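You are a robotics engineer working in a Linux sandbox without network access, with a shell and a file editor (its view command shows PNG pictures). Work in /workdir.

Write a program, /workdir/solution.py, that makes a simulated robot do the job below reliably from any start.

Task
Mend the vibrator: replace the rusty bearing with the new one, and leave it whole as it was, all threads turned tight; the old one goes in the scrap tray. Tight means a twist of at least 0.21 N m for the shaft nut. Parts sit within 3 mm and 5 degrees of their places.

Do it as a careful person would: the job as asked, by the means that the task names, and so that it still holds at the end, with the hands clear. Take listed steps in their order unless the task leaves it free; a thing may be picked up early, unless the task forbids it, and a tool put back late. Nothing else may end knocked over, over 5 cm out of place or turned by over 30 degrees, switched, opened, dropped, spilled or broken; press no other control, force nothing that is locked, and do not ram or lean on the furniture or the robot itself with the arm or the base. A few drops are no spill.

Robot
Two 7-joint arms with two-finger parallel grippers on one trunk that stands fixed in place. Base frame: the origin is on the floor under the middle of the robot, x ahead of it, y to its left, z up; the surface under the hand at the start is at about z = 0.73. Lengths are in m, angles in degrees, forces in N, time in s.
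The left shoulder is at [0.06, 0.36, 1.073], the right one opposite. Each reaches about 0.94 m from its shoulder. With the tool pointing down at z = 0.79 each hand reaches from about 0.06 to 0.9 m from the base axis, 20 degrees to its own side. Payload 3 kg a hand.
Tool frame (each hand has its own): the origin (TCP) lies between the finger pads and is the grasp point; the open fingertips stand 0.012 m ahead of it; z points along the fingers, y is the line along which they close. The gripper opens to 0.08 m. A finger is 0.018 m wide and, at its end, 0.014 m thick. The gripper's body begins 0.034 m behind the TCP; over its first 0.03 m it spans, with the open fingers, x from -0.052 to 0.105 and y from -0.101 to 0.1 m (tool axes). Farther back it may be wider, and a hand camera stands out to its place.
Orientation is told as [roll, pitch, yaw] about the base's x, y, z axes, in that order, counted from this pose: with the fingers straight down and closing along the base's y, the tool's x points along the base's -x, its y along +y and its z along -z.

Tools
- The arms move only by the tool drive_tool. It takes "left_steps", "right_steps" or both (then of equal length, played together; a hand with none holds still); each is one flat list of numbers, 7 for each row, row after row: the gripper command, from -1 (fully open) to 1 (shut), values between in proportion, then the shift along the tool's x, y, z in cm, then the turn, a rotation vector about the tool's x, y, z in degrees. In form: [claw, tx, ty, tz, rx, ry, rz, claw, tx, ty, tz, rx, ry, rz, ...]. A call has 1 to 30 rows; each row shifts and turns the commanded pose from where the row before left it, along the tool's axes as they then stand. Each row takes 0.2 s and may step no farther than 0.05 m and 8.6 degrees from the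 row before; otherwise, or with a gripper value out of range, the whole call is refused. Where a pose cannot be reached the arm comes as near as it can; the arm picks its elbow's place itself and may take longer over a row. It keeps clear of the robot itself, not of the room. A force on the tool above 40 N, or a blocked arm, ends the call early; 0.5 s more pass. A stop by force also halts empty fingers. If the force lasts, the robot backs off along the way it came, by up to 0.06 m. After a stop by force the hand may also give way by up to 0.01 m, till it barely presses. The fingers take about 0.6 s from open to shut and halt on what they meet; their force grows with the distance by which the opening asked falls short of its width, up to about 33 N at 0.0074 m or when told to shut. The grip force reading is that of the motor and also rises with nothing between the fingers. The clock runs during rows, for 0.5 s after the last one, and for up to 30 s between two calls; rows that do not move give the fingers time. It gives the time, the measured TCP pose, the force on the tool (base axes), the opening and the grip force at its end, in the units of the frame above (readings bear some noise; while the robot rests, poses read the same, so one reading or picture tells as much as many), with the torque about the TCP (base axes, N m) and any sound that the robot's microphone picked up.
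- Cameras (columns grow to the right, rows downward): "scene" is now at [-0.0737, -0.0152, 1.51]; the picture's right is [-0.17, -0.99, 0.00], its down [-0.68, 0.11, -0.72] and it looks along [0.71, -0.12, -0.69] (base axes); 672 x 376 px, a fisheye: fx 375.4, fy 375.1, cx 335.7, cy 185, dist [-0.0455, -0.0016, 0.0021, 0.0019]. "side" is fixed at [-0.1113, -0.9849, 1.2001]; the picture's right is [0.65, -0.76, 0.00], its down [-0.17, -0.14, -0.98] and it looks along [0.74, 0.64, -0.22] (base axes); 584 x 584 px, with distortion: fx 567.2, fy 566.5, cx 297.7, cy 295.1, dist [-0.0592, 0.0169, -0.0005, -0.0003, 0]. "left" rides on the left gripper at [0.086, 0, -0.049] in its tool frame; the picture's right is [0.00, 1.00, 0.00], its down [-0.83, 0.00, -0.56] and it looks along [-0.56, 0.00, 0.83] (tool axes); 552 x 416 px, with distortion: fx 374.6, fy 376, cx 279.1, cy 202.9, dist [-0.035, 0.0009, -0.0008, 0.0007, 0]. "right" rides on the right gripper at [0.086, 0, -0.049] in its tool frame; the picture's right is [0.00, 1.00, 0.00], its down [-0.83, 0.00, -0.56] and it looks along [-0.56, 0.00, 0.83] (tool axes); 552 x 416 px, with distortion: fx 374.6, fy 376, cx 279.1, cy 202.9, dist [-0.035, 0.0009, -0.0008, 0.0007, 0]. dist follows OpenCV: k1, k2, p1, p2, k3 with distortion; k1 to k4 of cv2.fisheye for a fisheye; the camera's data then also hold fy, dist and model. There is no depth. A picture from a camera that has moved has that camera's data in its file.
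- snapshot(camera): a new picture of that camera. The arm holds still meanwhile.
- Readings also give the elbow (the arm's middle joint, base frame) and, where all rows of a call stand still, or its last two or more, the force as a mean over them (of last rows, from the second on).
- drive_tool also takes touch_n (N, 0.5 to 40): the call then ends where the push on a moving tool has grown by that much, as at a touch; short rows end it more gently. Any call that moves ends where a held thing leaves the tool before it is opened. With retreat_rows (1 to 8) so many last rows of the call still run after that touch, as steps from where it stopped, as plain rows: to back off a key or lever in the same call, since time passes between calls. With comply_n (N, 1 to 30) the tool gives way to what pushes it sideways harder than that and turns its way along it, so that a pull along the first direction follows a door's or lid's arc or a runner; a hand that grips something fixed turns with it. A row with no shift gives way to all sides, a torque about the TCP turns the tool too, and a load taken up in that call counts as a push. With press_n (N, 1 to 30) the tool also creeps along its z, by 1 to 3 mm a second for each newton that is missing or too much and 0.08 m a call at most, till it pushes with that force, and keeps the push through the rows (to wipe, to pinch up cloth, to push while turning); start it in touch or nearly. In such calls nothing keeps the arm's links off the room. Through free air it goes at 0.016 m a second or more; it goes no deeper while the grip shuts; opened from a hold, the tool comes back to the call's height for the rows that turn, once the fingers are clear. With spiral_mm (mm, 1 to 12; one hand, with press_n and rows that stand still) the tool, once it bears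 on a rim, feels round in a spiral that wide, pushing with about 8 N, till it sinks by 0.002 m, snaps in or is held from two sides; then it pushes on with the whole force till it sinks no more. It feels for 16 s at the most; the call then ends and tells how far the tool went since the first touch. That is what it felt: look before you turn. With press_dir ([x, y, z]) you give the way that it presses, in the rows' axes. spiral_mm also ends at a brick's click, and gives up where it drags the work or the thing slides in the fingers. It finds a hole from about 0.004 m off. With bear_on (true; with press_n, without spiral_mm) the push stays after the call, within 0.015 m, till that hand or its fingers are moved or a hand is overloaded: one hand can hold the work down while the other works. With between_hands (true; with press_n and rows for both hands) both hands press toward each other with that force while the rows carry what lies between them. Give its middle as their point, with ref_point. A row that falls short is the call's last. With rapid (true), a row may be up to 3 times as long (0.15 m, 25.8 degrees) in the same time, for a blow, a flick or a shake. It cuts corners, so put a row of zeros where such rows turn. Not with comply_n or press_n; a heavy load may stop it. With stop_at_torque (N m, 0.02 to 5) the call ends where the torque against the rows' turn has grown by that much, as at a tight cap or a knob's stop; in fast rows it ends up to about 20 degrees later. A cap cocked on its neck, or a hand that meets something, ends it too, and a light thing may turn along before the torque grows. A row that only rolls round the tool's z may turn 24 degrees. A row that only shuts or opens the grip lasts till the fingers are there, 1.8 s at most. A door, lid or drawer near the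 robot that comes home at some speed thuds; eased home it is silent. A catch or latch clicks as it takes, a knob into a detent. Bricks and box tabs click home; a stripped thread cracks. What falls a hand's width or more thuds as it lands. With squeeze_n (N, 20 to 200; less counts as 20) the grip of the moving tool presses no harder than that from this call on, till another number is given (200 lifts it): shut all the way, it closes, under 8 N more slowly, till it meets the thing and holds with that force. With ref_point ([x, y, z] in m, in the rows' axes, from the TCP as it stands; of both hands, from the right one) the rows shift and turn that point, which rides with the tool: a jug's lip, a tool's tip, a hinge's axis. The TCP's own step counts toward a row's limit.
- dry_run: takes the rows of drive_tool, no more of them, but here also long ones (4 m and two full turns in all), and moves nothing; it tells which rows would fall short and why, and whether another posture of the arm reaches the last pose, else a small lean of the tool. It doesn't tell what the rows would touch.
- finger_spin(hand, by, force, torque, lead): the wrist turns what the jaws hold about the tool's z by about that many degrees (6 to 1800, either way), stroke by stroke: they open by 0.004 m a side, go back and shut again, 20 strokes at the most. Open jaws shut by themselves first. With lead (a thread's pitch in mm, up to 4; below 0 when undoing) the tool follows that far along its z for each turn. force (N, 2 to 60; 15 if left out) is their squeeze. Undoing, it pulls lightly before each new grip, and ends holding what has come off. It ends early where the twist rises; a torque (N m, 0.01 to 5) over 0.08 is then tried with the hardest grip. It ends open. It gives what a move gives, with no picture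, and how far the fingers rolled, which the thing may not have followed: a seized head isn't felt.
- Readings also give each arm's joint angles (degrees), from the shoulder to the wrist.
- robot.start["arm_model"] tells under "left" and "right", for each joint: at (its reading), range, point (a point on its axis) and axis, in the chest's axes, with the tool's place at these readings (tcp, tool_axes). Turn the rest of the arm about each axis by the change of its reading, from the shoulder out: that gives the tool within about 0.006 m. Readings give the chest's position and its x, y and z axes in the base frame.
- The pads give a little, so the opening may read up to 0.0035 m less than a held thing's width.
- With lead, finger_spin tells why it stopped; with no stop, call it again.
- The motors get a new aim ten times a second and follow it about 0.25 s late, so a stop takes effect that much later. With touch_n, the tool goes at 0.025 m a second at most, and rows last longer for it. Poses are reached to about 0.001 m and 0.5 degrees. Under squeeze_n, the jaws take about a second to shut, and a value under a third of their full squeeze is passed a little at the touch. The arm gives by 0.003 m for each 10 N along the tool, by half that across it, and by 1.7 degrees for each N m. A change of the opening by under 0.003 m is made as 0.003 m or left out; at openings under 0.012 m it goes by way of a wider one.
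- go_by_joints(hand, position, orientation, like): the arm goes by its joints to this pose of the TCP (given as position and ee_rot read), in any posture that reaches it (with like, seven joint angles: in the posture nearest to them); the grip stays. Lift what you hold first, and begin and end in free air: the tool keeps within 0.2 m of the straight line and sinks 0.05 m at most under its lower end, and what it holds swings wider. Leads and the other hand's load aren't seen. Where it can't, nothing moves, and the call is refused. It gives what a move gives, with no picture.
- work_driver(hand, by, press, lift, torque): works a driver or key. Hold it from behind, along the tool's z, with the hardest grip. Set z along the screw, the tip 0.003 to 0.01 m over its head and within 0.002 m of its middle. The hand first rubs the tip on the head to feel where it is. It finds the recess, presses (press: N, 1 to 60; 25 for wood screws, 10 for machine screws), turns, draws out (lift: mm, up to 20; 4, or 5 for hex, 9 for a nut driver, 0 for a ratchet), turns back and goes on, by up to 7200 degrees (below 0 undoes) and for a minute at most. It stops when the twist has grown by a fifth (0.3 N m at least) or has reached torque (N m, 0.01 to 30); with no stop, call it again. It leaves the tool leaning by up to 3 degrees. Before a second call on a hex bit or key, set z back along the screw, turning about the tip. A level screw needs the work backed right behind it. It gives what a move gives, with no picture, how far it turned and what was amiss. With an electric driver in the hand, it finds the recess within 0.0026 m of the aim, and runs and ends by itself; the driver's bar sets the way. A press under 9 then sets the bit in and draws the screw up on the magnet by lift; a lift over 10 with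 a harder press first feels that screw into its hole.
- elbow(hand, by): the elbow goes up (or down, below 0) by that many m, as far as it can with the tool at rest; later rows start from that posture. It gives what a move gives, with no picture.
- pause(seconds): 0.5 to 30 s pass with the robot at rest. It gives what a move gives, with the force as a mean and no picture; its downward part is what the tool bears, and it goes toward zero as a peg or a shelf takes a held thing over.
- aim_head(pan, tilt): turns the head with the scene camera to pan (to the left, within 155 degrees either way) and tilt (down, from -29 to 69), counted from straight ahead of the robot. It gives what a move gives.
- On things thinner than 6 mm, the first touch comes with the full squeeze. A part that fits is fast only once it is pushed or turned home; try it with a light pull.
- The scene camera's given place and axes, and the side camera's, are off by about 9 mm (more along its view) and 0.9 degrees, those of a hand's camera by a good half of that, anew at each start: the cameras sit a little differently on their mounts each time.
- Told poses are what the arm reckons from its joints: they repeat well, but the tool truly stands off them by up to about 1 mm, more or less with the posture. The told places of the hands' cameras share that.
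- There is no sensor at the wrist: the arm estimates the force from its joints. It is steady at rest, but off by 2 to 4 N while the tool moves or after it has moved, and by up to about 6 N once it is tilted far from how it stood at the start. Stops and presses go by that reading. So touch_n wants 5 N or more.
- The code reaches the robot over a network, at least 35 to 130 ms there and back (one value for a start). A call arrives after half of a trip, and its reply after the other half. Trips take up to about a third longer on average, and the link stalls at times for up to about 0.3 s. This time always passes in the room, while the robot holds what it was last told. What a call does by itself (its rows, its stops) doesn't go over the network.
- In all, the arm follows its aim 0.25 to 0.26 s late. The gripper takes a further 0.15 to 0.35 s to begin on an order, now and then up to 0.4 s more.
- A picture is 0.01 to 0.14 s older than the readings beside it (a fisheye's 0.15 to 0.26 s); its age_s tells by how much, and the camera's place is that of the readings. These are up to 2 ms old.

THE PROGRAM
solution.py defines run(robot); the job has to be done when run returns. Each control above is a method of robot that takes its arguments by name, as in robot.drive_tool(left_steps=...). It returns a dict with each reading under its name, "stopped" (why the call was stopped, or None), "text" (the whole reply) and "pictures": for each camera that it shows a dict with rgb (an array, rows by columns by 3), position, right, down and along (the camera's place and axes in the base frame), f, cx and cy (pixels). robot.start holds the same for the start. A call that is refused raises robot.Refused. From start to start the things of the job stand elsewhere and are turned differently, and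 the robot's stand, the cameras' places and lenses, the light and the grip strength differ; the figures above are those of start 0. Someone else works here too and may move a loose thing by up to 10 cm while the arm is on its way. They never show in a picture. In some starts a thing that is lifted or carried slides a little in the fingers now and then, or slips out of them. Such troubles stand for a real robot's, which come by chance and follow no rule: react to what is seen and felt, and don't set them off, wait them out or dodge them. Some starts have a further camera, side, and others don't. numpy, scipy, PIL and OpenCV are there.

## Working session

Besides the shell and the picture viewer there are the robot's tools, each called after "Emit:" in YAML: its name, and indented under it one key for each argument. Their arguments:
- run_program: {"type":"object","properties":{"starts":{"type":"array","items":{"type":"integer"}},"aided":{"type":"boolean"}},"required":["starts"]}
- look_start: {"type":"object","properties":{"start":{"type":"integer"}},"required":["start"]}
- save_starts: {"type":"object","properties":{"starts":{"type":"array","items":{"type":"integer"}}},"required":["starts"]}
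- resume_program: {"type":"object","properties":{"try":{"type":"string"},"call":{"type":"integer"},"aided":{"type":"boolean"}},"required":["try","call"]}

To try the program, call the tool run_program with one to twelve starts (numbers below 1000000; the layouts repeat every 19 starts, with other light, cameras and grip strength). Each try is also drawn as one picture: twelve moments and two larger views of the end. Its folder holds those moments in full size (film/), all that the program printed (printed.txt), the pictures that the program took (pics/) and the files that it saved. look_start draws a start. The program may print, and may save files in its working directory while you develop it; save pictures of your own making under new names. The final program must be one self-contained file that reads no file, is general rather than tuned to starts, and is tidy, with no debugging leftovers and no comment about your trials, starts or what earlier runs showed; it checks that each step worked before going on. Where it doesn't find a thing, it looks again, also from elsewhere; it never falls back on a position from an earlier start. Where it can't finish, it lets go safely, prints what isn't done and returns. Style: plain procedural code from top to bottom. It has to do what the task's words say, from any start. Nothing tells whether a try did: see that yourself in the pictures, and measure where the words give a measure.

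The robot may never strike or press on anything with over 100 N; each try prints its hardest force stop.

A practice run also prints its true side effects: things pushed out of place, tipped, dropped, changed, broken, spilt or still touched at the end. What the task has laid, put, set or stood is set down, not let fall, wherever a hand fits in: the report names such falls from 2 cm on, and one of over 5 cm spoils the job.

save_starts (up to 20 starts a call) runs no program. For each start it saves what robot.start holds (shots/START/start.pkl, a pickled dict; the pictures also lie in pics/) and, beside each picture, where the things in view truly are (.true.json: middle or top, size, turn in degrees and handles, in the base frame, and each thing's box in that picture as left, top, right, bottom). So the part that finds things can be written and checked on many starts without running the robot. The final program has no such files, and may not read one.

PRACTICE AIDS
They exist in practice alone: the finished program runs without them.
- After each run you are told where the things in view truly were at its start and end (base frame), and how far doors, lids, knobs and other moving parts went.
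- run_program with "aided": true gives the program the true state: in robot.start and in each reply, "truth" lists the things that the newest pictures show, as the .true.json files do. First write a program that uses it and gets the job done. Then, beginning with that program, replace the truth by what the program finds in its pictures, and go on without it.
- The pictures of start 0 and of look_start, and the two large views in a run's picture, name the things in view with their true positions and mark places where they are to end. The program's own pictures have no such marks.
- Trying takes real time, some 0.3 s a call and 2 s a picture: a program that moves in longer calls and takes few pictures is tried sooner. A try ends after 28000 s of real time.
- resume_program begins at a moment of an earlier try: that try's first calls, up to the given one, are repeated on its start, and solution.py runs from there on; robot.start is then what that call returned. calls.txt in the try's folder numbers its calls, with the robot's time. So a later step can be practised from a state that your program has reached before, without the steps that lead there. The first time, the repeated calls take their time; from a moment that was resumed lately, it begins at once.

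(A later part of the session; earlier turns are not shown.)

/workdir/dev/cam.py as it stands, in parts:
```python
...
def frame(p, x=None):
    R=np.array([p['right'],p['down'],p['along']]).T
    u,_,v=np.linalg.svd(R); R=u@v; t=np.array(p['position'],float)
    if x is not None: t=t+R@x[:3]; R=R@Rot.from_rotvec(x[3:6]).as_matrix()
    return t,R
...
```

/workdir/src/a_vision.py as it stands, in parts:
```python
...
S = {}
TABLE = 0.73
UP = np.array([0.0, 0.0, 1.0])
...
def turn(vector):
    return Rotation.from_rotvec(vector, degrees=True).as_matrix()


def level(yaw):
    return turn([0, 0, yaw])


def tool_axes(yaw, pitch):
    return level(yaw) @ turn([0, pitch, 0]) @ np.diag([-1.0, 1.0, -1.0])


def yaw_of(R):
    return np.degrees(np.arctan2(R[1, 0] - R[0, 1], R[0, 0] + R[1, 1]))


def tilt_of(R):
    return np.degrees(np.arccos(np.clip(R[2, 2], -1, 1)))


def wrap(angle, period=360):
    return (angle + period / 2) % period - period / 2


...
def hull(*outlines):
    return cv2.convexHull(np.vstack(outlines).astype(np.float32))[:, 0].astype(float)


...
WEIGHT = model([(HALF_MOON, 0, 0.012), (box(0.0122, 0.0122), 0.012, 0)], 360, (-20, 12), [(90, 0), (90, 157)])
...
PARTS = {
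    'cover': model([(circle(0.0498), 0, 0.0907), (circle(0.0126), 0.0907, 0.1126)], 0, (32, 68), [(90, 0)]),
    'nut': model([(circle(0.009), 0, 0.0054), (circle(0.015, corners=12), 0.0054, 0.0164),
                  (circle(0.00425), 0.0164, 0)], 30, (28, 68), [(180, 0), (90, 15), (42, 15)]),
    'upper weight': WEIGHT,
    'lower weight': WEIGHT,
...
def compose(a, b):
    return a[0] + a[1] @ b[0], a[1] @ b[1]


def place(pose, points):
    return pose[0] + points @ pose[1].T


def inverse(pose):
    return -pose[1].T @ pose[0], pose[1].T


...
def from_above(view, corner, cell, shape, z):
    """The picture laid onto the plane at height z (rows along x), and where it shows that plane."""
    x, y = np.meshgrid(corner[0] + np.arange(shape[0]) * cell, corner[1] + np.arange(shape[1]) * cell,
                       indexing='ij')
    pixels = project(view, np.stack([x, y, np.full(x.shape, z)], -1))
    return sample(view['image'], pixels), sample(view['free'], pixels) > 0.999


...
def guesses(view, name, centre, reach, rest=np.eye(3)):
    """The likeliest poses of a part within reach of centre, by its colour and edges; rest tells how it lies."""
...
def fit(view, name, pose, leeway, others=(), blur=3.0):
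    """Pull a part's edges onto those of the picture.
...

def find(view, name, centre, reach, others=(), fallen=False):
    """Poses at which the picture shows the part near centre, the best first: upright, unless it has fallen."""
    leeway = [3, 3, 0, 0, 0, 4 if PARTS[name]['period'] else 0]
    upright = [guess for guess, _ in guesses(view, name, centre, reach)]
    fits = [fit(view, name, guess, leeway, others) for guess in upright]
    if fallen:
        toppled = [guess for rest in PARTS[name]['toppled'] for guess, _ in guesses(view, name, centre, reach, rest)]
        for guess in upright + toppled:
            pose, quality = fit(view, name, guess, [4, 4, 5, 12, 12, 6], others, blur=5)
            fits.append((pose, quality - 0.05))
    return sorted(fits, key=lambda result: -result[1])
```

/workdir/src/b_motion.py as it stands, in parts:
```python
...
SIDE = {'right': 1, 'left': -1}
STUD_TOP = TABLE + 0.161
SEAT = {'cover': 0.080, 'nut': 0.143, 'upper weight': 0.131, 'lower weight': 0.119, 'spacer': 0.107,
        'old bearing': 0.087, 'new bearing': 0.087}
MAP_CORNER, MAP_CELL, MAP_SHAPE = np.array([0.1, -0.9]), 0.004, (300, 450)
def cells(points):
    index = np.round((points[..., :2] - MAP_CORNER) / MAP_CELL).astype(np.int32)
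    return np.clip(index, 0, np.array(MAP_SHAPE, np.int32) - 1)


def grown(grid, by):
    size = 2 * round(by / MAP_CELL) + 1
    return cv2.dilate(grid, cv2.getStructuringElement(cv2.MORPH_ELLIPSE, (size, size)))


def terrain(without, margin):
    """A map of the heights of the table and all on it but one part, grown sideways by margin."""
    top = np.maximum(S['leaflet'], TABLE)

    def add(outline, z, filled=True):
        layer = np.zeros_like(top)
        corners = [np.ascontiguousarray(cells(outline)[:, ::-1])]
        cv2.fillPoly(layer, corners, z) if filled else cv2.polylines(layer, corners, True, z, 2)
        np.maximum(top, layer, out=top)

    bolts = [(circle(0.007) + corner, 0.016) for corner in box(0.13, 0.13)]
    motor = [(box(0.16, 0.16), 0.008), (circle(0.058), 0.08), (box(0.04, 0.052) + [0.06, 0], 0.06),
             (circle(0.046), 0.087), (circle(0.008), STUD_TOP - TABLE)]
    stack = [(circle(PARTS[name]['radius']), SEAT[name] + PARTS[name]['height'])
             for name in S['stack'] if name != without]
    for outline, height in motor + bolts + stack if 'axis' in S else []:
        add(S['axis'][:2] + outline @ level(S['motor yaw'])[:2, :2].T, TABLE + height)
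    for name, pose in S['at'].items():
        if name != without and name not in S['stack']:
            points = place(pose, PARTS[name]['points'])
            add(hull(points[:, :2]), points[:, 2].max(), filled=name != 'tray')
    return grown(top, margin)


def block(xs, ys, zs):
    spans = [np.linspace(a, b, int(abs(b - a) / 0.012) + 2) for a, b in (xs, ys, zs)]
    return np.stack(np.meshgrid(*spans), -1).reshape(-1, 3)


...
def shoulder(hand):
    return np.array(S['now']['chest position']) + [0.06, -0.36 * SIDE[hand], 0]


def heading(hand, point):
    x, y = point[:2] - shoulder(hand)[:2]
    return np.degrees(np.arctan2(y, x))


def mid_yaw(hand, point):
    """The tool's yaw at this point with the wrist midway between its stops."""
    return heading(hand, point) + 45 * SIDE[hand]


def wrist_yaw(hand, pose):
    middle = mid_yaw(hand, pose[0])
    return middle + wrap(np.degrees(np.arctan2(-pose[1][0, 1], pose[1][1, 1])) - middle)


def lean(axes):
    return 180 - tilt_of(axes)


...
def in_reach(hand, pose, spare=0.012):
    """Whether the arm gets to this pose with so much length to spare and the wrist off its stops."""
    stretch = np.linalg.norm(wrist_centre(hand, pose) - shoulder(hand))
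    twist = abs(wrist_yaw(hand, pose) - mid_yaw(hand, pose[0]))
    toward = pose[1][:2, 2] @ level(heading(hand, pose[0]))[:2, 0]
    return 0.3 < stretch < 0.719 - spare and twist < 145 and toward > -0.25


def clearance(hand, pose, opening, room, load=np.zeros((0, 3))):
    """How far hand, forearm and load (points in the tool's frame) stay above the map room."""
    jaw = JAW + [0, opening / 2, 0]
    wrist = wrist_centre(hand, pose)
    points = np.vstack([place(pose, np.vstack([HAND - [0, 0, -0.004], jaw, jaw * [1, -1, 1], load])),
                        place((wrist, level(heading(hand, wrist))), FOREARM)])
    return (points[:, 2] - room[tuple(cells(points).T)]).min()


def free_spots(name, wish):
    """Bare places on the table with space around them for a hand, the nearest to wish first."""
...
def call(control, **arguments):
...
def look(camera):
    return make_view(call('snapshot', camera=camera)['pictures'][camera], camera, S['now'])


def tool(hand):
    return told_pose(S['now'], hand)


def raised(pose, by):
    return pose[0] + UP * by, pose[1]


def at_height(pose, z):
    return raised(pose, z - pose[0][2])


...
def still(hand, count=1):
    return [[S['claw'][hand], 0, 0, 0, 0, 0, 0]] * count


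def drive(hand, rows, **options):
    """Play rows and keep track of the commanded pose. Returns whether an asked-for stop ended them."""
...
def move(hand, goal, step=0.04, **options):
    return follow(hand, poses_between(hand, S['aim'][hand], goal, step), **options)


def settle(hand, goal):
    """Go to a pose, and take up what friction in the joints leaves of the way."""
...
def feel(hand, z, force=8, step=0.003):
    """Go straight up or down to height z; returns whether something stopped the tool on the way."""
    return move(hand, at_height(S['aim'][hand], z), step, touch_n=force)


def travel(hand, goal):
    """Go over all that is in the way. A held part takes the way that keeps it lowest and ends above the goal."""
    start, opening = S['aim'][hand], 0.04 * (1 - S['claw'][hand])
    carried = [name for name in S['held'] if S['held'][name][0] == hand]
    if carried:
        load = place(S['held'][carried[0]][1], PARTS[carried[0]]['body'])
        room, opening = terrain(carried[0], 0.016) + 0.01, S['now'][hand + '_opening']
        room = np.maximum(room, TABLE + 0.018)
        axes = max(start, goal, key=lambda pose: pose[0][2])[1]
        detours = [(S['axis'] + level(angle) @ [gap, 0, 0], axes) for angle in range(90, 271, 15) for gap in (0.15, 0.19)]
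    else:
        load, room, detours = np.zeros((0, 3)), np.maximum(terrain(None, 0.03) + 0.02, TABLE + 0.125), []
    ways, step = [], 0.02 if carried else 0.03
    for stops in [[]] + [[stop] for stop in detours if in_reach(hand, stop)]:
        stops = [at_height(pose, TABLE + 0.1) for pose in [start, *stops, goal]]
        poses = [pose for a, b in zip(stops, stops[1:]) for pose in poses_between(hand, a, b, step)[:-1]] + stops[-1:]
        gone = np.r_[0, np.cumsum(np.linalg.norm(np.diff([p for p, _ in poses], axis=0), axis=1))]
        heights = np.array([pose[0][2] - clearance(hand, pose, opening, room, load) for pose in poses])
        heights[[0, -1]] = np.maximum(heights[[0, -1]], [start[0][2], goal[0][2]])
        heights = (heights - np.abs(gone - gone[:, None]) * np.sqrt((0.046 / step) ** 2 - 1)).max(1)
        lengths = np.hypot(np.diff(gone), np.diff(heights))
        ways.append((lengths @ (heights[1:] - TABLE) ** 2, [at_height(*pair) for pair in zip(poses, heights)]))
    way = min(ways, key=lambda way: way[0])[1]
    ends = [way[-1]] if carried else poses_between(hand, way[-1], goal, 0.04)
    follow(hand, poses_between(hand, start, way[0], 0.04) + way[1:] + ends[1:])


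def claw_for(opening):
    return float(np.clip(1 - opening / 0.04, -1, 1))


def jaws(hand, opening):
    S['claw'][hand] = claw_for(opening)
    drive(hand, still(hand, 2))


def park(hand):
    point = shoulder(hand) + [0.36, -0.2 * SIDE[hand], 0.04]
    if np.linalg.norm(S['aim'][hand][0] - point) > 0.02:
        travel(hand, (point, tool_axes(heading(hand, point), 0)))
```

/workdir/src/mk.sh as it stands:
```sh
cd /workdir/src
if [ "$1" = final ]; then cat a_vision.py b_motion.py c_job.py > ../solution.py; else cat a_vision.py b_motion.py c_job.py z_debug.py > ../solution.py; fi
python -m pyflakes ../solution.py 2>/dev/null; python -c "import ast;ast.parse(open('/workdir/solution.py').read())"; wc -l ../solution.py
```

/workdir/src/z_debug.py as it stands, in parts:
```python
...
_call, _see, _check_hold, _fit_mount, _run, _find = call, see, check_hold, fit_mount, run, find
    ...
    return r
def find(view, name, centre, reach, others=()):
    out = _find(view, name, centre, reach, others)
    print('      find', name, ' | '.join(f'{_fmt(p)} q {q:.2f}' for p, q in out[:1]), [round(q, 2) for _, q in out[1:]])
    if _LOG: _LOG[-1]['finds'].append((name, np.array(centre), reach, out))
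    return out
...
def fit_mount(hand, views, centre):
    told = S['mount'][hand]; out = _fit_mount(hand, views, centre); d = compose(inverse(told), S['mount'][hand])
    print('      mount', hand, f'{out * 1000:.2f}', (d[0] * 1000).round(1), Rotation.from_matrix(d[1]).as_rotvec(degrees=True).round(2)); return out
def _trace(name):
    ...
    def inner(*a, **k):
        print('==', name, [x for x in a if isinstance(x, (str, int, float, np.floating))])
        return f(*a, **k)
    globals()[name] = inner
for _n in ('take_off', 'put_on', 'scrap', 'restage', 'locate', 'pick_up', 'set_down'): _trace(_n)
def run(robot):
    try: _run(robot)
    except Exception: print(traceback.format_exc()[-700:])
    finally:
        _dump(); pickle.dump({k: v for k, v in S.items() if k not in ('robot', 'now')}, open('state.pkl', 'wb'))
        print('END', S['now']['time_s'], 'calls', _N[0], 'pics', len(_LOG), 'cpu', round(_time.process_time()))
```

```bash
cd /workdir/src; python - <<'EOF'
s=open('b_motion.py').read()
s=s.replace("""    for outline, height in motor + bolts + stack if 'axis' in S else []:
        add(S['axis'][:2] + outline @ level(S['motor yaw'])[:2, :2].T, TABLE + height)
""","""    for yaw in S['motor yaws']:
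        for outline, height in motor + bolts + stack:
            add(S['axis'][:2] + outline @ level(yaw)[:2, :2].T, TABLE + height)
""")
s=s.replace("HAND - [0, 0, -0.004]","HAND + [0, 0, 0.004]")
s=s.replace("""        room = np.maximum(room, TABLE + 0.018)
""","""        room = np.maximum(room, TABLE + (0.038 if carried[0] == 'old bearing' else 0.018))
""")
s=s.replace("""        layer = np.zeros_like(top)
        corners = [np.ascontiguousarray(cells(outline)[:, ::-1])]
        cv2.fillPoly(layer, corners, z) if filled else cv2.polylines(layer, corners, True, z, 2)
""","""        layer, corners = np.zeros_like(top), [np.ascontiguousarray(cells(outline)[:, ::-1])]
        if filled:
            cv2.fillPoly(layer, corners, z)
        else:
            cv2.polylines(layer, corners, True, z, 2)
""")
open('b_motion.py','w').write(s)
EOF
cat > c_job.py <<'EOF'


# ---------------------------------------------------------------- looking around

GOOD_FIT = 0.45


def head_view():
    """A picture of the table from the head, with both arms out of the way."""
    for hand in SIDE:
        park(hand)
    view = look('scene')
    view['eye'] = view['eye'] + S['head shift']
    return view


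def survey():
    """Find the motor, the tray and the new bearing roughly, and map the leaflet and the bare table."""
    for pan, tilt in ((0, 47), (15, 42), (-15, 52)):
        call('aim_head', pan=pan, tilt=tilt)
        call('pause', seconds=0.5)
        view = head_view()
        image, seen = from_above(view, (0.45, -0.35), MAP_CELL, (100, 140), TABLE)
        S['white']['scene'] = np.median(image[seen], axis=0)
        for name, z in (('cover', TABLE + SEAT['cover']), ('tray', TABLE), ('new bearing', TABLE)):
            found = guesses(view, name, np.array([0.7, 0, z]), 0.55)
            if found and found[0][1] > 0.4:
                S['at'][name] = found[0][0]
        if len(S['at']) == 3:
            break
    if 'cover' not in S['at']:
        raise RuntimeError('the motor is not to be seen')
    rough = S['axis'] = S['at']['cover'][0]
    S['motor yaws'] = range(0, 360, 15)
    map_table(view)
    S['main'] = min(SIDE, key=lambda hand: np.linalg.norm(shoulder(hand) - rough) - 0.02 * SIDE[hand])
    pose = spot_part(use(S['main']), 'cover', rough, 0.13)
    if pose is None:
        raise RuntimeError('the hand camera does not show the cover')
    S['axis'], S['head shift'] = pose[0], pose[0] - rough
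    S['at'] = {name: (p + S['head shift'], R) for name, (p, R) in S['at'].items()} | {'cover': pose}
    view['eye'] = view['eye'] + S['head shift']
    map_table(view)


def map_table(view):
    image, seen = from_above(view, MAP_CORNER, MAP_CELL, MAP_SHAPE, TABLE)
    shade = cv2.GaussianBlur(image / S['white']['scene'], (0, 0), 1.2)
    x, y = np.indices(MAP_SHAPE) * MAP_CELL + (MAP_CORNER - S['axis'][:2])[:, None, None]
    white = seen & (shade.min(2) > 1.3) & (x > -0.1) & (np.abs(y) < 0.7)
    white = cv2.morphologyEx(white.astype(np.uint8), cv2.MORPH_OPEN, np.ones((3, 3)))
    count, labels, stats, _ = cv2.connectedComponentsWithStats(grown(white, 0.01))
    S['leaflet'] = np.zeros(MAP_SHAPE, np.float32)
    for label in range(1, count):
        if stats[label, cv2.CC_STAT_AREA] * MAP_CELL ** 2 > 0.02:
            outline = hull(np.argwhere((labels == label) & (white > 0))[:, ::-1])
            cv2.fillConvexPoly(S['leaflet'], outline.astype(np.int32), TABLE + 0.27)
    grey = seen & (shade.min(2) > 0.68) & (shade.max(2) < 1.4) & (np.ptp(shade, axis=2) < 0.15)
    near = (x > -0.36) & (x < 0.02) & (np.abs(y) < 0.55)
    S['bare'] = near & (grown((~grey).astype(np.uint8), 0.06) == 0) & (grown(S['leaflet'], 0.16) == 0)


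def camera_on(point, distance, yaw, pitch=0):
    """The tool pose from which the hand's camera looks at a point."""
    R = tool_axes(yaw, pitch)
    return point - R @ (np.array([0.086, 0, -0.049]) + distance * np.array([-0.56, 0, 0.83])), R


def use(hand):
    """Put the other arm aside; at a hand's first use, learn how its camera sits."""
    park('left' if hand == 'right' else 'right')
    S['hand'], side = hand, SIDE[hand]
    for attempt in range(3):
        if hand in S['white']:
            return hand
        room = terrain(None, 0.14)
        spots = np.argwhere(S['bare'] & (room < TABLE + 0.04)) * MAP_CELL + MAP_CORNER
        wish = (S['axis'][0] - 0.2 - 0.04 * attempt, -side * (0.2 + 0.08 * attempt))
        centre = np.r_[spots[np.linalg.norm(spots - wish, axis=1).argmin()], TABLE]
        S['claw'][hand] = -1
        views = []
        for distance, yaw, pitch in ((0.3, 0, 0), (0.17, -20, 0), (0.17, 80, 0), (0.18, 170, 0),
                                     (0.18, 120, 42), (0.3, 120, 42)):
            goal = camera_on(centre, distance, heading(hand, centre) + side * yaw, pitch)
            (move if views else travel)(hand, goal)
            views.append(look(hand))
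        if fit_mount(hand, views, centre) < 0.0006:
            S['white'][hand] = np.median(np.vstack([v['image'][v['free'] > 0][::20] for v in views]), axis=0)
    if hand not in S['white']:
        raise RuntimeError(f'the {hand} camera could not be calibrated')
    return hand


def on_axis(height):
    return np.r_[S['axis'][:2], TABLE + height]


def lowest(name, pose):
    return place(pose, PARTS[name]['body'])[:, 2].min()


def in_front(name):
    """What may hide a part that sits on the motor."""
    if name not in S['stack'] or name == 'cover':
        return []
    above = [(other, S['at'][other]) for other in S['stack'] if SEAT[other] > SEAT[name] and other in S['at']]
    return above + [('shaft', (on_axis(SEAT['old bearing']), np.eye(3)))]


def see(view, name, centre, reach):
    """The part's pose if the view shows it near centre; the pose is then remembered."""
    loose = [pose[0] for other, pose in S['at'].items() if other not in (name, 'tray', *S['stack'])]
    for (p, R), quality in find(view, name, centre, reach, in_front(name), name in S['fallen']):
        if quality > GOOD_FIT and all(np.linalg.norm(p - taken) > 0.012 for taken in loose):
            S['at'][name] = p, R
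            if tilt_of(R) < 0.01 and np.linalg.norm(p - view['eye']) < 0.25:
                S['fallen'].discard(name)
            return p, R
    return None


def spot_part(hand, name, centre, reach):
    """Look for a part around centre from high up, from one side and then from others."""
    for yaw in (0, 50, -50):
        target = centre + UP * PARTS[name]['height']
        goal = camera_on(target, 0.36 if centre[2] < TABLE + 0.01 else 0.22, heading(hand, centre) + yaw)
        if in_reach(hand, goal) and clearance(hand, goal, 0.08, terrain(None, 0.02)) > 0.01:
            travel(hand, goal)
            pose = see(look(hand), name, centre, reach)
            if pose is not None:
                return pose
    return None


def nearest_hand(point):
    return min(SIDE, key=lambda hand: np.linalg.norm(shoulder(hand) - point) - 0.15 * (hand == S['main']))


def find_on_shaft(name):
    """Look whether the part sits on the shaft, at whatever height, and note it there if so."""
    hand = use(S['main'])
    travel(hand, camera_on(on_axis(0.19 if name == 'cover' else 0.14), 0.18, heading(hand, S['axis'])))
    view = look(hand)
    S['stack'].append(name)
    fits = [(pose, quality) for height in np.arange(SEAT[name], min(SEAT[name] + 0.04, 0.16), 0.002)
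            for pose, quality in find(view, name, on_axis(height), 0.002, in_front(name))[:1] if quality > GOOD_FIT]
    offsets = [np.linalg.norm((pose[0] - S['axis'])[:2]) for pose, _ in fits]
    if fits and min(offsets) < 0.003:
        S['at'][name] = fits[np.argmin(offsets)][0]
        S['fallen'].discard(name)
    else:
        S['stack'].pop()


def locate(name):
    """Find a part that is not where it was thought to be."""
    last = np.r_[S['at'].get(name, [S['axis']])[0][:2], TABLE]
    if name in S['stack']:
        S['stack'].remove(name)
    if name != 'tray' and np.linalg.norm((last - S['axis'])[:2]) < 0.06:
        find_on_shaft(name)
        if name in S['stack']:
            return
    S['at'].pop(name, None)
    S['fallen'].add(name)
    if spot_part(use(nearest_hand(last)), name, last, 0.2):
        return
    for (p, _), _ in guesses(head_view(), name, on_axis(0), 0.65):
        if spot_part(use(nearest_hand(p)), name, p, 0.1):
            return
    for x, y in ((-0.25, 0), (-0.25, -0.3), (0, -0.25), (0.15, 0), (0, 0.25), (-0.25, 0.3)):
        p = on_axis(0) + [x, y, 0]
        if spot_part(use(nearest_hand(p)), name, p, 0.25):
            return
    raise LookupError(f'the {name} is not to be found')


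# ---------------------------------------------------------------- taking hold and setting down

# Where a part is gripped, its width there, and the tool's pitch at the motor:
# over the spacer and the bearing an upright hand would meet the end of the shaft.
GRIP = {'cover': ([0, 0, 0.0995], 0.0255, 0), 'nut': ([0, 0, 0.0085], 0.0285, 0),
        'upper weight': ([0.0115, 0, 0.006], 0.0525, 0), 'lower weight': ([0.0115, 0, 0.006], 0.0525, 0),
        'spacer': ([0, 0, 0.006], 0.027, 42),
        'old bearing': ([0, 0, 0.0135], 0.04, 42), 'new bearing': ([0, 0, 0.0135], 0.04, 42)}


def open_width(name):
    return min(GRIP[name][1] + 0.024, 0.08)


def grip_pose(name, pose, yaw, pitch):
    return place(pose, GRIP[name][0]) + UP * (0.0075 + 0.003 * abs(pitch) / 42), tool_axes(yaw, pitch)


def grip_yaws(name):
    """The tool's yaws at which the fingers find opposite faces of the part as it lies."""
    R = S['at'][name][1]
    sideways = 35 < tilt_of(R) < 145
    x, y, _ = R[:, 2 if sideways else 0]
    any_way = not sideways and 'weight' not in name and (tilt_of(R) < 90 or 'bearing' not in name)
    step = (30 if name == 'nut' else 5) if any_way else 180
    return np.degrees(np.arctan2(y, x)) + 90 * ('weight' in name) + np.arange(0, 360, step)


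def all_grips(name, hands):
    """Grips (hand, yaw, pitch), first those that come along the part's own axis and suit the wrist."""
    p, R = S['at'][name]

    def rank(grip):
        hand, yaw, pitch = grip
        handy = heading(hand, p) + 160 * SIDE[hand] if pitch > 0 else mid_yaw(hand, p)
        return round(lean(R.T @ tool_axes(yaw, pitch)) / 15), hands.index(hand), abs(pitch), abs(wrap(yaw - handy))

    return sorted(((hand, yaw, pitch) for hand in hands for yaw in grip_yaws(name)
                   for pitch in (0, 20, -20, 35, 47)), key=rank)


def choose_grip(name, choices):
    """The first of the choices that is in reach and has room."""
    for margin, sunk in ((0.03, 0.0005), (0.012, 0.0005), (0.004, 0.0005), (0.004, 0.006)):
        room = terrain(name, margin)
        for hand, yaw, pitch in choices:
            goal = grip_pose(name, S['at'][name], yaw, pitch)
            if in_reach(hand, goal) and clearance(hand, goal, open_width(name), room) > -sunk:
                return hand, yaw, pitch
    return None


def holds(hand, width):
    return abs(S['now'][hand + '_opening'] - width) < 0.005 and S['now'][hand + '_gripper_force'] > 10


def close_on(hand, name):
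    jaws(hand, 0)
    S['width'] = max(S['now'][hand + '_opening'], 0.012) if name in S['fallen'] else GRIP[name][1]
    if not holds(hand, S['width']):
        raise RuntimeError(f'the fingers missed the {name}')
    S['held'] = {name: (hand, compose(inverse(tool(hand)), S['at'][name]))}


def held_pose(name):
    hand, held = S['held'][name]
    return compose(tool(hand), held)


def let_go(hand, name):
    S['at'][name] = held_pose(name)
    S['held'] = {}
    jaws(hand, open_width(name))


def check_hold(hand, name):
    """Measure how the part lies in the fingers; returns that pose in the tool's frame."""
    if not holds(hand, S['width']):
        raise RuntimeError(f'the {name} has left the fingers')
    view = look(hand)
    p, R = held_pose(name)
    pose, quality = fit(view, name, (p, R), [1.5, 1.5, 0.3, 0.5, 0.5, 3])
    position, axes = tool(hand)
    starts = [(p, R)]
    if quality < 0.65:
        starts += [(position + turn(a * axes[:, 1]) @ (p - position) + axes @ [x, 0, z], turn(a * axes[:, 1]) @ R)
                   for a in (0, -10, 10) for x in (0, -0.005, 0.005) for z in (0, 0.005, 0.01)]
    slid, slid_quality = max((fit(view, name, start, [3, 3, 3, 5, 5, 5], blur=6) for start in starts),
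                             key=lambda result: result[1])
    if slid_quality > quality + 0.07:
        pose, quality = slid, slid_quality
    if quality < GOOD_FIT:
        raise RuntimeError(f'it is not clear how the {name} lies in the fingers')
    S['held'] = {name: (hand, compose(inverse(tool(hand)), pose))}
    return S['held'][name][1]


def reach_down(hand, name, z):
    """Lower the open fingers round a part. A touch is tried again harder, since the reading may be off."""
    slack = 0.007 if name in S['fallen'] else 0.002
    if all(feel(hand, z, force, 0.004) and tool(hand)[0][2] > z + slack for force in (8, 12)):
        raise RuntimeError(f'the fingers met something above the {name}')


def pick_up(name, hand, yaw, pitch):
    """Take a part off the table; returns False where it lies otherwise than thought and needs another grip."""
    use(hand)
    S['claw'][hand] = claw_for(open_width(name))
    p, R = S['at'][name]
    travel(hand, raised(grip_pose(name, (p, R), yaw, pitch), 0.06))
    pose = see(look(hand), name, np.r_[p[:2], lowest(name, (p, R)) if name in S['fallen'] else p[2]], 0.12)
    if pose is None:
        raise RuntimeError(f'the {name} is no longer where it was')
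    turned = min(wrap(grip_yaws(name) - yaw), key=abs)
    if np.linalg.norm(pose[0] - p) > 0.012 or abs(turned) > 15 or tilt_of(R.T @ pose[1]) > 20:
        return False
    goal = grip_pose(name, pose, yaw + turned, pitch)
    settle(hand, raised(goal, 0.03))
    reach_down(hand, name, goal[0][2])
    close_on(hand, name)
    return True


def standing(name, spot, R):
    """The pose of a part that is turned so and just touches the level of spot."""
    return spot - UP * lowest(name, (np.zeros(3), R)), R


def lower_onto(hand, name, z):
    """Lower the held part till it stands on a surface at height z, and let go."""
    rest = z + tool(hand)[0][2] - lowest(name, held_pose(name))
    for force in (7, 11):
        if not feel(hand, rest - 0.012, force):
            raise RuntimeError(f'nothing bears the {name}')
        if tool(hand)[0][2] < rest + 0.003:
            break
    if tool(hand)[0][2] > rest + 0.012:
        raise RuntimeError(f'something lies under the {name}')
    let_go(hand, name)
    move(hand, raised(S['aim'][hand], 0.06))


def righted(hand, name):
    """How the held part is to be turned so that it stands as upright as the hand's bulk allows."""
    held, axes = S['held'][name][1], S['aim'][hand][1]
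    R = axes @ held[1]
    if 'bearing' in name and tilt_of(R) > 135:
        return R
    tip = np.cross(R[:, 2], UP) + [1e-9, 0, 0]
    for share in np.linspace(1, 0, 61):
        turned = turn(tip / np.linalg.norm(tip) * tilt_of(R) * share) @ R
        goal = compose(standing(name, on_axis(0), turned), inverse(held))
        if clearance(hand, goal, open_width(name), np.full(MAP_SHAPE, TABLE)) > -0.002:
            break
    return turned


def set_down(name, wish, turns=(), both=False):
    """Stand the held part on a free place near wish, turned by one of turns if the arm can do that."""
    hand, held = S['held'][name]
    R, room = righted(hand, name), terrain(name, 0.03)
    spots = free_spots(name, wish)[:80]
    for by, spot in ((by, spot) for by in [*turns, 0, 45, -45, 90, -90, 135, -135] for spot in spots):
        goal = compose(standing(name, spot, level(by) @ R), inverse(held))
        shared = not both or all(np.linalg.norm((spot - shoulder(h))[:2]) < 0.7 for h in SIDE)
        if shared and in_reach(hand, goal, 0.03) and clearance(hand, goal, open_width(name), room) > -0.0025:
            break
    else:
        raise RuntimeError(f'there is no place for the {name}')
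    travel(hand, goal)
    lower_onto(hand, name, TABLE)
    if see(look(hand), name, spot, 0.12) is None:
        raise RuntimeError(f'the {name} is not to be seen where it was set down')


def restage(name):
    """Move a part to the front of the motor, upright and turned as it is to sit there."""
    grip = choose_grip(name, all_grips(name, sorted(SIDE, key=lambda hand: hand != S['main'])))
    if grip is None:
        raise LookupError(f'no hand can get at the {name}')
    if pick_up(name, *grip):
        period = PARTS[name]['period'] or 30
        by = wrap(yaw_of(S['home'][name][1]) - yaw_of(righted(grip[0], name)), period)
        set_down(name, on_axis(0) - [0.23, 0, 0], (by, by - np.sign(by) * period, by / 2),
                 both=grip[0] != S['main'] or name == 'old bearing')


# ---------------------------------------------------------------- the nut

def rolls(hand, by, swing):
    count = int(abs(by) / swing - 0.01) + 1
    return [[S['claw'][hand], 0, 0, 0, 0, 0, -by / count]] * count


def grip_nut(hand, yaw, lift):
    """Open, wind the wrist to this yaw, and take the nut that stands so far above its seat."""
    S['claw'][hand] = claw_for(0.04)
    drive(hand, still(hand) + rolls(hand, yaw - wrist_yaw(hand, S['aim'][hand]), 22.5) + still(hand))
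    S['at']['nut'] = on_axis(SEAT['nut'] + lift), level(yaw)
    settle(hand, raised(grip_pose('nut', S['at']['nut'], yaw, 0), 0.0005))
    jaws(hand, 0)
    if not holds(hand, GRIP['nut'][1]):
        raise RuntimeError('the fingers missed the nut')


def stroke_ends(hand):
    """The ends of the wrist's stroke, with the nut's corners in the grooves of the pads at both."""
    low = mid_yaw(hand, S['axis']) - 135
    low += wrap(yaw_of(S['at']['nut'][1]) - low, 30)
    return low, low + 270


def unscrew(hand):
    """Turn the nut till a light pull lifts it off its thread."""
    low, high = stroke_ends(hand)
    lift = S['at']['nut'][0][2] - TABLE - SEAT['nut']
    for stroke in range(16):
        grip_nut(hand, low, min(lift, 0.007))
        drive(hand, rolls(hand, high - low, 22.5 if stroke else 12) + still(hand, 2))
        lift += 0.00125 * (high - low) / 360
        if lift > 0.007:
            S['at']['nut'] = on_axis(SEAT['nut'] + 0.007), level(high)
            close_on(hand, 'nut')
            if not feel(hand, tool(hand)[0][2] + 0.008, 7, 0.002):
                return
            S['held'] = {}
    raise RuntimeError('the nut does not come off')


def twist(hand):
    return S['now'][hand + '_moment'][2]


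def tighten(hand):
    """Run the nut down and turn it tight."""
    low, high = stroke_ends(hand)
    for stroke in range(16):
        grip_nut(hand, high, max(0.007 - 0.00094 * (stroke + 0.5), 0))
        drive(hand, rolls(hand, -6, 6) + still(hand, 2))
        free = twist(hand)
        while wrist_yaw(hand, S['aim'][hand]) > low + 1:
            left = low - wrist_yaw(hand, S['aim'][hand])
            if drive(hand, rolls(hand, left, 22.5 if stroke < 6 else 8) + still(hand, 2), stop_at_torque=0.3):
                for _ in range(12):
                    drive(hand, rolls(hand, -3, 3) + still(hand, 3))
                    if not 0.15 < twist(hand) - free < 0.5:
                        break
                loaded = twist(hand)
                if loaded - free > 0.3:
                    jaws(hand, 0.04)
                    print('TIGHT', stroke, free, loaded, twist(hand))
                    return
    raise RuntimeError('the nut does not come tight')


# ---------------------------------------------------------------- the steps of the job

def motor_yaw(name):
    """The tool's yaw for taking a part off the motor and putting it on."""
    hand = S['main']
    if 'weight' in name:
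        middle = mid_yaw(hand, S['axis'])
        return middle + wrap(S['motor yaws'][0] + 90 - middle, 180)
    return 125 * SIDE[hand] if GRIP[name][2] else 0


def note_weights(hand):
    """See how the weights are turned while the nut still holds them."""
    travel(hand, (on_axis(SEAT['nut'] + 0.066), tool_axes(0, 0)))
    view = look(hand)
    weight = (see(view, 'nut', on_axis(SEAT['nut']), 0.01)
              and see(view, 'upper weight', on_axis(SEAT['upper weight']), 0.004))
    if not weight:
        raise RuntimeError('nut and weights are not to be seen')
    S['motor yaws'] = [yaw_of(weight[1])]


def lift_off(name):
    """Take the topmost part off the motor."""
    hand = use(S['main'])
    S['claw'][hand] = claw_for(open_width(name))
    if name == 'nut' and len(S['motor yaws']) > 1:
        note_weights(hand)
    p, R = S['at'].setdefault(name, (on_axis(SEAT[name]), level(S['motor yaws'][0])))
    yaw = motor_yaw(name)
    yaw += min(wrap(grip_yaws(name) - yaw), key=abs)
    goal = grip_pose(name, (p, R), yaw, GRIP[name][2])
    above = at_height(goal, max(goal[0][2], STUD_TOP) + 0.025)
    travel(hand, above)
    settle(hand, above)
    reach_down(hand, name, goal[0][2])
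    pose = see(look(hand), name, p, 0.006)
    if pose is None:
        raise RuntimeError(f'the {name} is not to be seen on the motor')
    S['home'].setdefault(name, (np.r_[pose[0][:2], TABLE + SEAT[name]], pose[1]))
    if name == 'nut':
        S['axis'] = S['home'][name][0]
        unscrew(hand)
    else:
        settle(hand, grip_pose(name, pose, yaw + min(wrap(grip_yaws(name) - yaw), key=abs), GRIP[name][2]))
        close_on(hand, name)
    clear = tool(hand)[0][2] + STUD_TOP + 0.008 - held_pose(name)[0][2]
    if name == 'cover':
        move(hand, raised(S['aim'][hand], 0.016), 0.002, touch_n=40)
    if all(feel(hand, clear, force, 0.005) for force in (12, 18)):
        raise RuntimeError(f'the {name} sticks on the shaft')
    S['stack'].remove(name)


def take_off(name):
    """Take a part off the motor, unless it is off already, and stand it on the table."""
    if name in S['stack']:
        lift_off(name)
        aside = {'cover': [-0.18, -0.36, 0], 'old bearing': [-0.23, 0, 0]}.get(name, [-0.23, -0.14, 0])
        set_down(name, on_axis(0) + np.multiply(aside, [1, SIDE[S['main']], 1]), both=name == 'old bearing')


def tray_goal(hand, held, axes, spare):
    """A tool pose that lays the bearing, held so and with the tool leaning as axes do, inside the tray."""
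    p, R = S['at']['tray']
    load = place(held, PARTS['old bearing']['body'])
    handy = heading(hand, p) + 172 * SIDE[hand] if lean(axes) > 10 else mid_yaw(hand, p)
    offsets = sorted(block((-0.04, 0.04), (-0.025, 0.025), (0.004, 0.004))[::2], key=np.linalg.norm)
    for margin in (0.015, 0.01, 0.005):
        room = terrain('old bearing', margin)
        for change in (0, -15, 15, -30, 30, -45, 45, -60, 60, -90, 90):
            turned = level(handy + change - wrist_yaw(hand, (p, axes))) @ axes @ held[1]
            for offset in offsets:
                goal = compose(standing('old bearing', p + R @ offset, turned), inverse(held))
                if in_reach(hand, goal, spare) and clearance(hand, goal, open_width('old bearing'), room, load) > 0:
                    return goal
    return None


def in_tray(name):
    x, y, _ = place(inverse(S['at']['tray']), place(S['at'][name], PARTS[name]['body'])).T
    return np.abs(x).max() < 0.082 and np.abs(y).max() < 0.062


def scrap_grip(hand, name):
    """A grip on the bearing with which the hand reaches into the tray."""
    for spare in (0.02, 0.006):
        for pitch in (0, 20, 35):
            grip = choose_grip(name, [grip for grip in all_grips(name, [hand]) if grip[2] == pitch])
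            pose = grip and grip_pose(name, S['at'][name], *grip[1:])
            if grip and tray_goal(hand, compose(inverse(pose), S['at'][name]), pose[1], spare):
                return grip
    return None


def scrap(name):
    """Lay the rusty bearing in the tray."""
    take_off(name)
    if 'tray' not in S['at']:
        locate('tray')
    hand = use(min(SIDE, key=lambda hand: np.linalg.norm(shoulder(hand) - S['at']['tray'][0])))
    if spot_part(hand, 'tray', S['at']['tray'][0], 0.15) is None:
        locate('tray')
    for _ in range(6):
        grip = scrap_grip(hand, name)
        if grip is None and in_tray(name):
            return
        if grip is None:
            restage(name)
        elif pick_up(name, *grip):
            break
    else:
        raise LookupError('the tray is out of reach')
    axes = S['aim'][hand][1]
    for _ in range(4):
        tray = S['at']['tray'][0]
        goal = tray_goal(hand, S['held'][name][1], axes, 0.015) or tray_goal(hand, S['held'][name][1], axes, 0.004)
        if goal is None:
            raise RuntimeError('the tray is out of reach')
        travel(hand, goal)
        if see(look(hand), 'tray', tray, 0.12) is None:
            raise RuntimeError('the tray is no longer where it was')
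        if np.linalg.norm(S['at']['tray'][0] - tray) < 0.004:
            break
    lower_onto(hand, name, TABLE + 0.004)
    if see(look(hand), name, np.r_[S['at'][name][0][:2], TABLE + 0.004], 0.03) is None or not in_tray(name):
        raise RuntimeError('the old bearing is not to be seen in the tray')


def fitting_grips(name):
    """The grips with which the main arm can carry a part from the table straight onto the motor."""
    hand, yaw, pitch = S['main'], motor_yaw(name), GRIP[name][2]
    R = S['at'][name][1]
    if tilt_of(R) > 0.01:
        return []
    if name in ('cover', 'nut', 'spacer'):
        return [(hand, yaw + change, pitch) for change in (0, 30, -30, 60, -60, 90, -90, 120, -120)]
    turned = wrap(yaw_of(R) - yaw_of(S['home'][name][1]), PARTS[name]['period'])
    return [(hand, yaw + turned, pitch)] if 'weight' in name or abs(turned) < 25 else []


def seat_goal(hand, name, held):
    """The tool pose that puts the held part at its home."""
    p, R = S['home'][name]
    turned = wrap(wrist_yaw(hand, compose((p, R), inverse(held))) - motor_yaw(name))
    if name == 'cover':
        R = level(yaw_of(compose(tool(hand), held)[1]))
    elif name in ('nut', 'spacer'):
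        R = level(-turned) @ R
    elif name == 'new bearing':
        R = level(wrap(turned, 180) - turned) @ R
    else:
        R = level(1.5) @ R
    return compose((p, R), inverse(held))


def thread_on(hand, name):
    """Lower the held part over the shaft as far as it goes by itself; returns the tool's goal."""
    over = STUD_TOP + 0.005 - S['home'][name][0][2]
    travel(hand, raised(seat_goal(hand, name, S['held'][name][1]), over + 0.005))
    short = {'nut': 0.007, 'cover': 0.012}.get(name, 0)
    for nudge in ((0, 0), (0, 0), (1, 0), (-1, 0), (0, 1), (0, -1)):
        goal = seat_goal(hand, name, check_hold(hand, name))
        goal = goal[0] + np.r_[nudge, 0] * 0.0012, goal[1]
        settle(hand, raised(goal, over))
        for force in (7, 12):
            feel(hand, goal[0][2] + (0.002 if name == 'nut' else -0.005), force)
            if tool(hand)[0][2] < goal[0][2] + short + 0.0015:
                return goal
        move(hand, raised(goal, over), 0.005)
    raise RuntimeError(f'the {name} does not go onto the shaft')


def put_on(name):
    """Fetch a part from the table and fit it to the motor."""
    hand = S['main']
    S['home']['new bearing'] = S['home']['old bearing']
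    S['home']['upper weight'] = S['home']['upper weight'][0], S['home']['lower weight'][1]
    take_off(name)
    if name not in S['at']:
        locate(name)
    for _ in range(10):
        grip = choose_grip(name, fitting_grips(name))
        if grip is None:
            restage(name)
        elif pick_up(name, *grip):
            break
    else:
        raise LookupError(f'the {name} cannot be taken as the motor needs it')
    goal = thread_on(hand, name)
    if name == 'cover':
        S['heard'] = []
        feel(hand, goal[0][2] - 0.014, 36, 0.0015)
        print('COVER', S['heard'], tool(hand)[0][2] - goal[0][2])
    let_go(hand, name)
    S['stack'].append(name)
    if name == 'nut':
        tighten(hand)
        jaws(hand, open_width(name))
    move(hand, at_height(S['aim'][hand], max(STUD_TOP, tool(hand)[0][2]) + 0.03))
    view = look(hand)
    pose = see(view, name, S['home'][name][0], 0.01)
    if name == 'nut':
        weight = see(view, 'upper weight', S['home']['upper weight'][0], 0.004)
        print('WEIGHT', weight and yaw_of(weight[1]), yaw_of(S['home']['lower weight'][1]), S['motor yaws'])
    if pose is None or np.linalg.norm(pose[0] - S['home'][name][0]) > 0.0025:
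        raise RuntimeError(f'the {name} is not in its place')


def make_safe():
    """After a mishap, put down what is still held and lift the empty hand clear."""
    hand = S['hand']
    for name in list(S['held']):
        p = held_pose(name)[0]
        if holds(hand, S['width']) and np.linalg.norm((p - S['axis'])[:2]) < 0.006 and p[2] < STUD_TOP:
            feel(hand, tool(hand)[0][2] + TABLE + SEAT[name] - p[2])
        elif holds(hand, S['width']):
            set_down(name, on_axis(0) - [0.23, 0, 0])
            return
        let_go(hand, name)
    if S['claw'][hand] > 0.9:
        jaws(hand, min(S['now'][hand + '_opening'] + 0.02, 0.08))
    z = tool(hand)[0][2]
    if z < STUD_TOP + 0.05:
        feel(hand, z + 0.06, 20, 0.005)


def persist(step, name):
    """Do a step of the job; after a mishap, find the part anew and do the step again."""
    for attempt in range(8):
        try:
            if attempt:
                make_safe()
                locate(name)
            return step(name)
        except RuntimeError as mishap:
            print(f'Trouble with the {name}: {mishap}.')
    raise LookupError(f'the {name} gives too much trouble')


def run(robot):
    S.clear()
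    S.update({'robot': robot, 'now': dict(robot.start), 'claw': {'left': -1, 'right': -1}, 'hand': 'right',
              'mount': {}, 'white': {}, 'head shift': np.zeros(3), 'leaflet': np.zeros(MAP_SHAPE, np.float32),
              'motor yaws': [], 'at': {}, 'home': {}, 'held': {}, 'fallen': set(), 'heard': [],
              'stack': ['old bearing', 'spacer', 'lower weight', 'upper weight', 'nut', 'cover']})
    S['aim'] = {hand: tool(hand) for hand in SIDE}
    steps = ([(take_off, name) for name in S['stack'][::-1]] + [(scrap, 'old bearing')]
             + [(put_on, name) for name in ['new bearing'] + S['stack'][1:]])
    try:
        survey()
        while steps:
            persist(*steps[0])
            steps.pop(0)
        print('The vibrator is mended.')
    except (RuntimeError, LookupError) as reason:
        print(f'Giving up: {reason}. Not done:', ', '.join(f"{step.__name__.replace('_', ' ')} the {name}"
                                                          for step, name in steps))
    try:
        if steps:
            make_safe()
        for hand in SIDE:
            park(hand)
    except RuntimeError as reason:
        print(f'The hands could not be taken clear: {reason}.')
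EOF
python - <<'EOF'
s=open('/workdir/src/z_debug.py').read()
s=s.replace("""def find(view, name, centre, reach, others=()):
    out = _find(view, name, centre, reach, others)
""","""def find(view, name, centre, reach, others=(), fallen=False):
    out = _find(view, name, centre, reach, others, fallen)
    if reach < 0.003: return out
""")
s=s.replace("print('      find', name, ' | '","print('      find', name, 'FALLEN' * fallen, ' | '")
s=s.replace("for _, q in out[1:]])","for _, q in out[1:6]])")
s=s.replace("_LOG[-1]['finds'].append((name, np.array(centre), reach, out))","_LOG[-1]['finds'].append((name, np.array(centre), reach, out, fallen))")
s=s.replace("        return f(*a, **k)\n","        return f(*a, **k)\n    inner.__name__ = name\n")
s=s.replace("'pick_up', 'set_down')","'pick_up', 'set_down', 'make_safe')")
s=s.replace("""        print('END',""","""        print('\\n' * 40)
        print('END',""")
open('/workdir/src/z_debug.py','w').write(s)
EOF
sh mk.sh
```

```text
1419 ../solution.py
```

```bash
cat > /workdir/dev/sm.py <<'EOF'
import sys,glob,re
for pat in sys.argv[1:]:
  for d in sorted(glob.glob(f'/workdir/runs/{pat}*'),key=lambda s:(s.split('_')[0],int(s.split('start')[1].split('_')[0]))):
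    try: T=open(d+'/printed.txt').read().split('\n')
    except: continue
    print('##',d.split('/')[-1])
    last=''
    for l in T:
        if l.startswith('#'): last=l
        if re.match(r'Trouble|Giving|The hands|Traceback|\w+Error',l): print('  ',l[:160],'@',last[:70])
        elif re.match(r'TIGHT|WEIGHT|COVER|END|The vib|DROP',l): print('  ',re.sub(r'(\d\.\d{3})\d+',r'\1',l.replace('np.float64',''))[:160])
EOF
```

```text
(no output)
```

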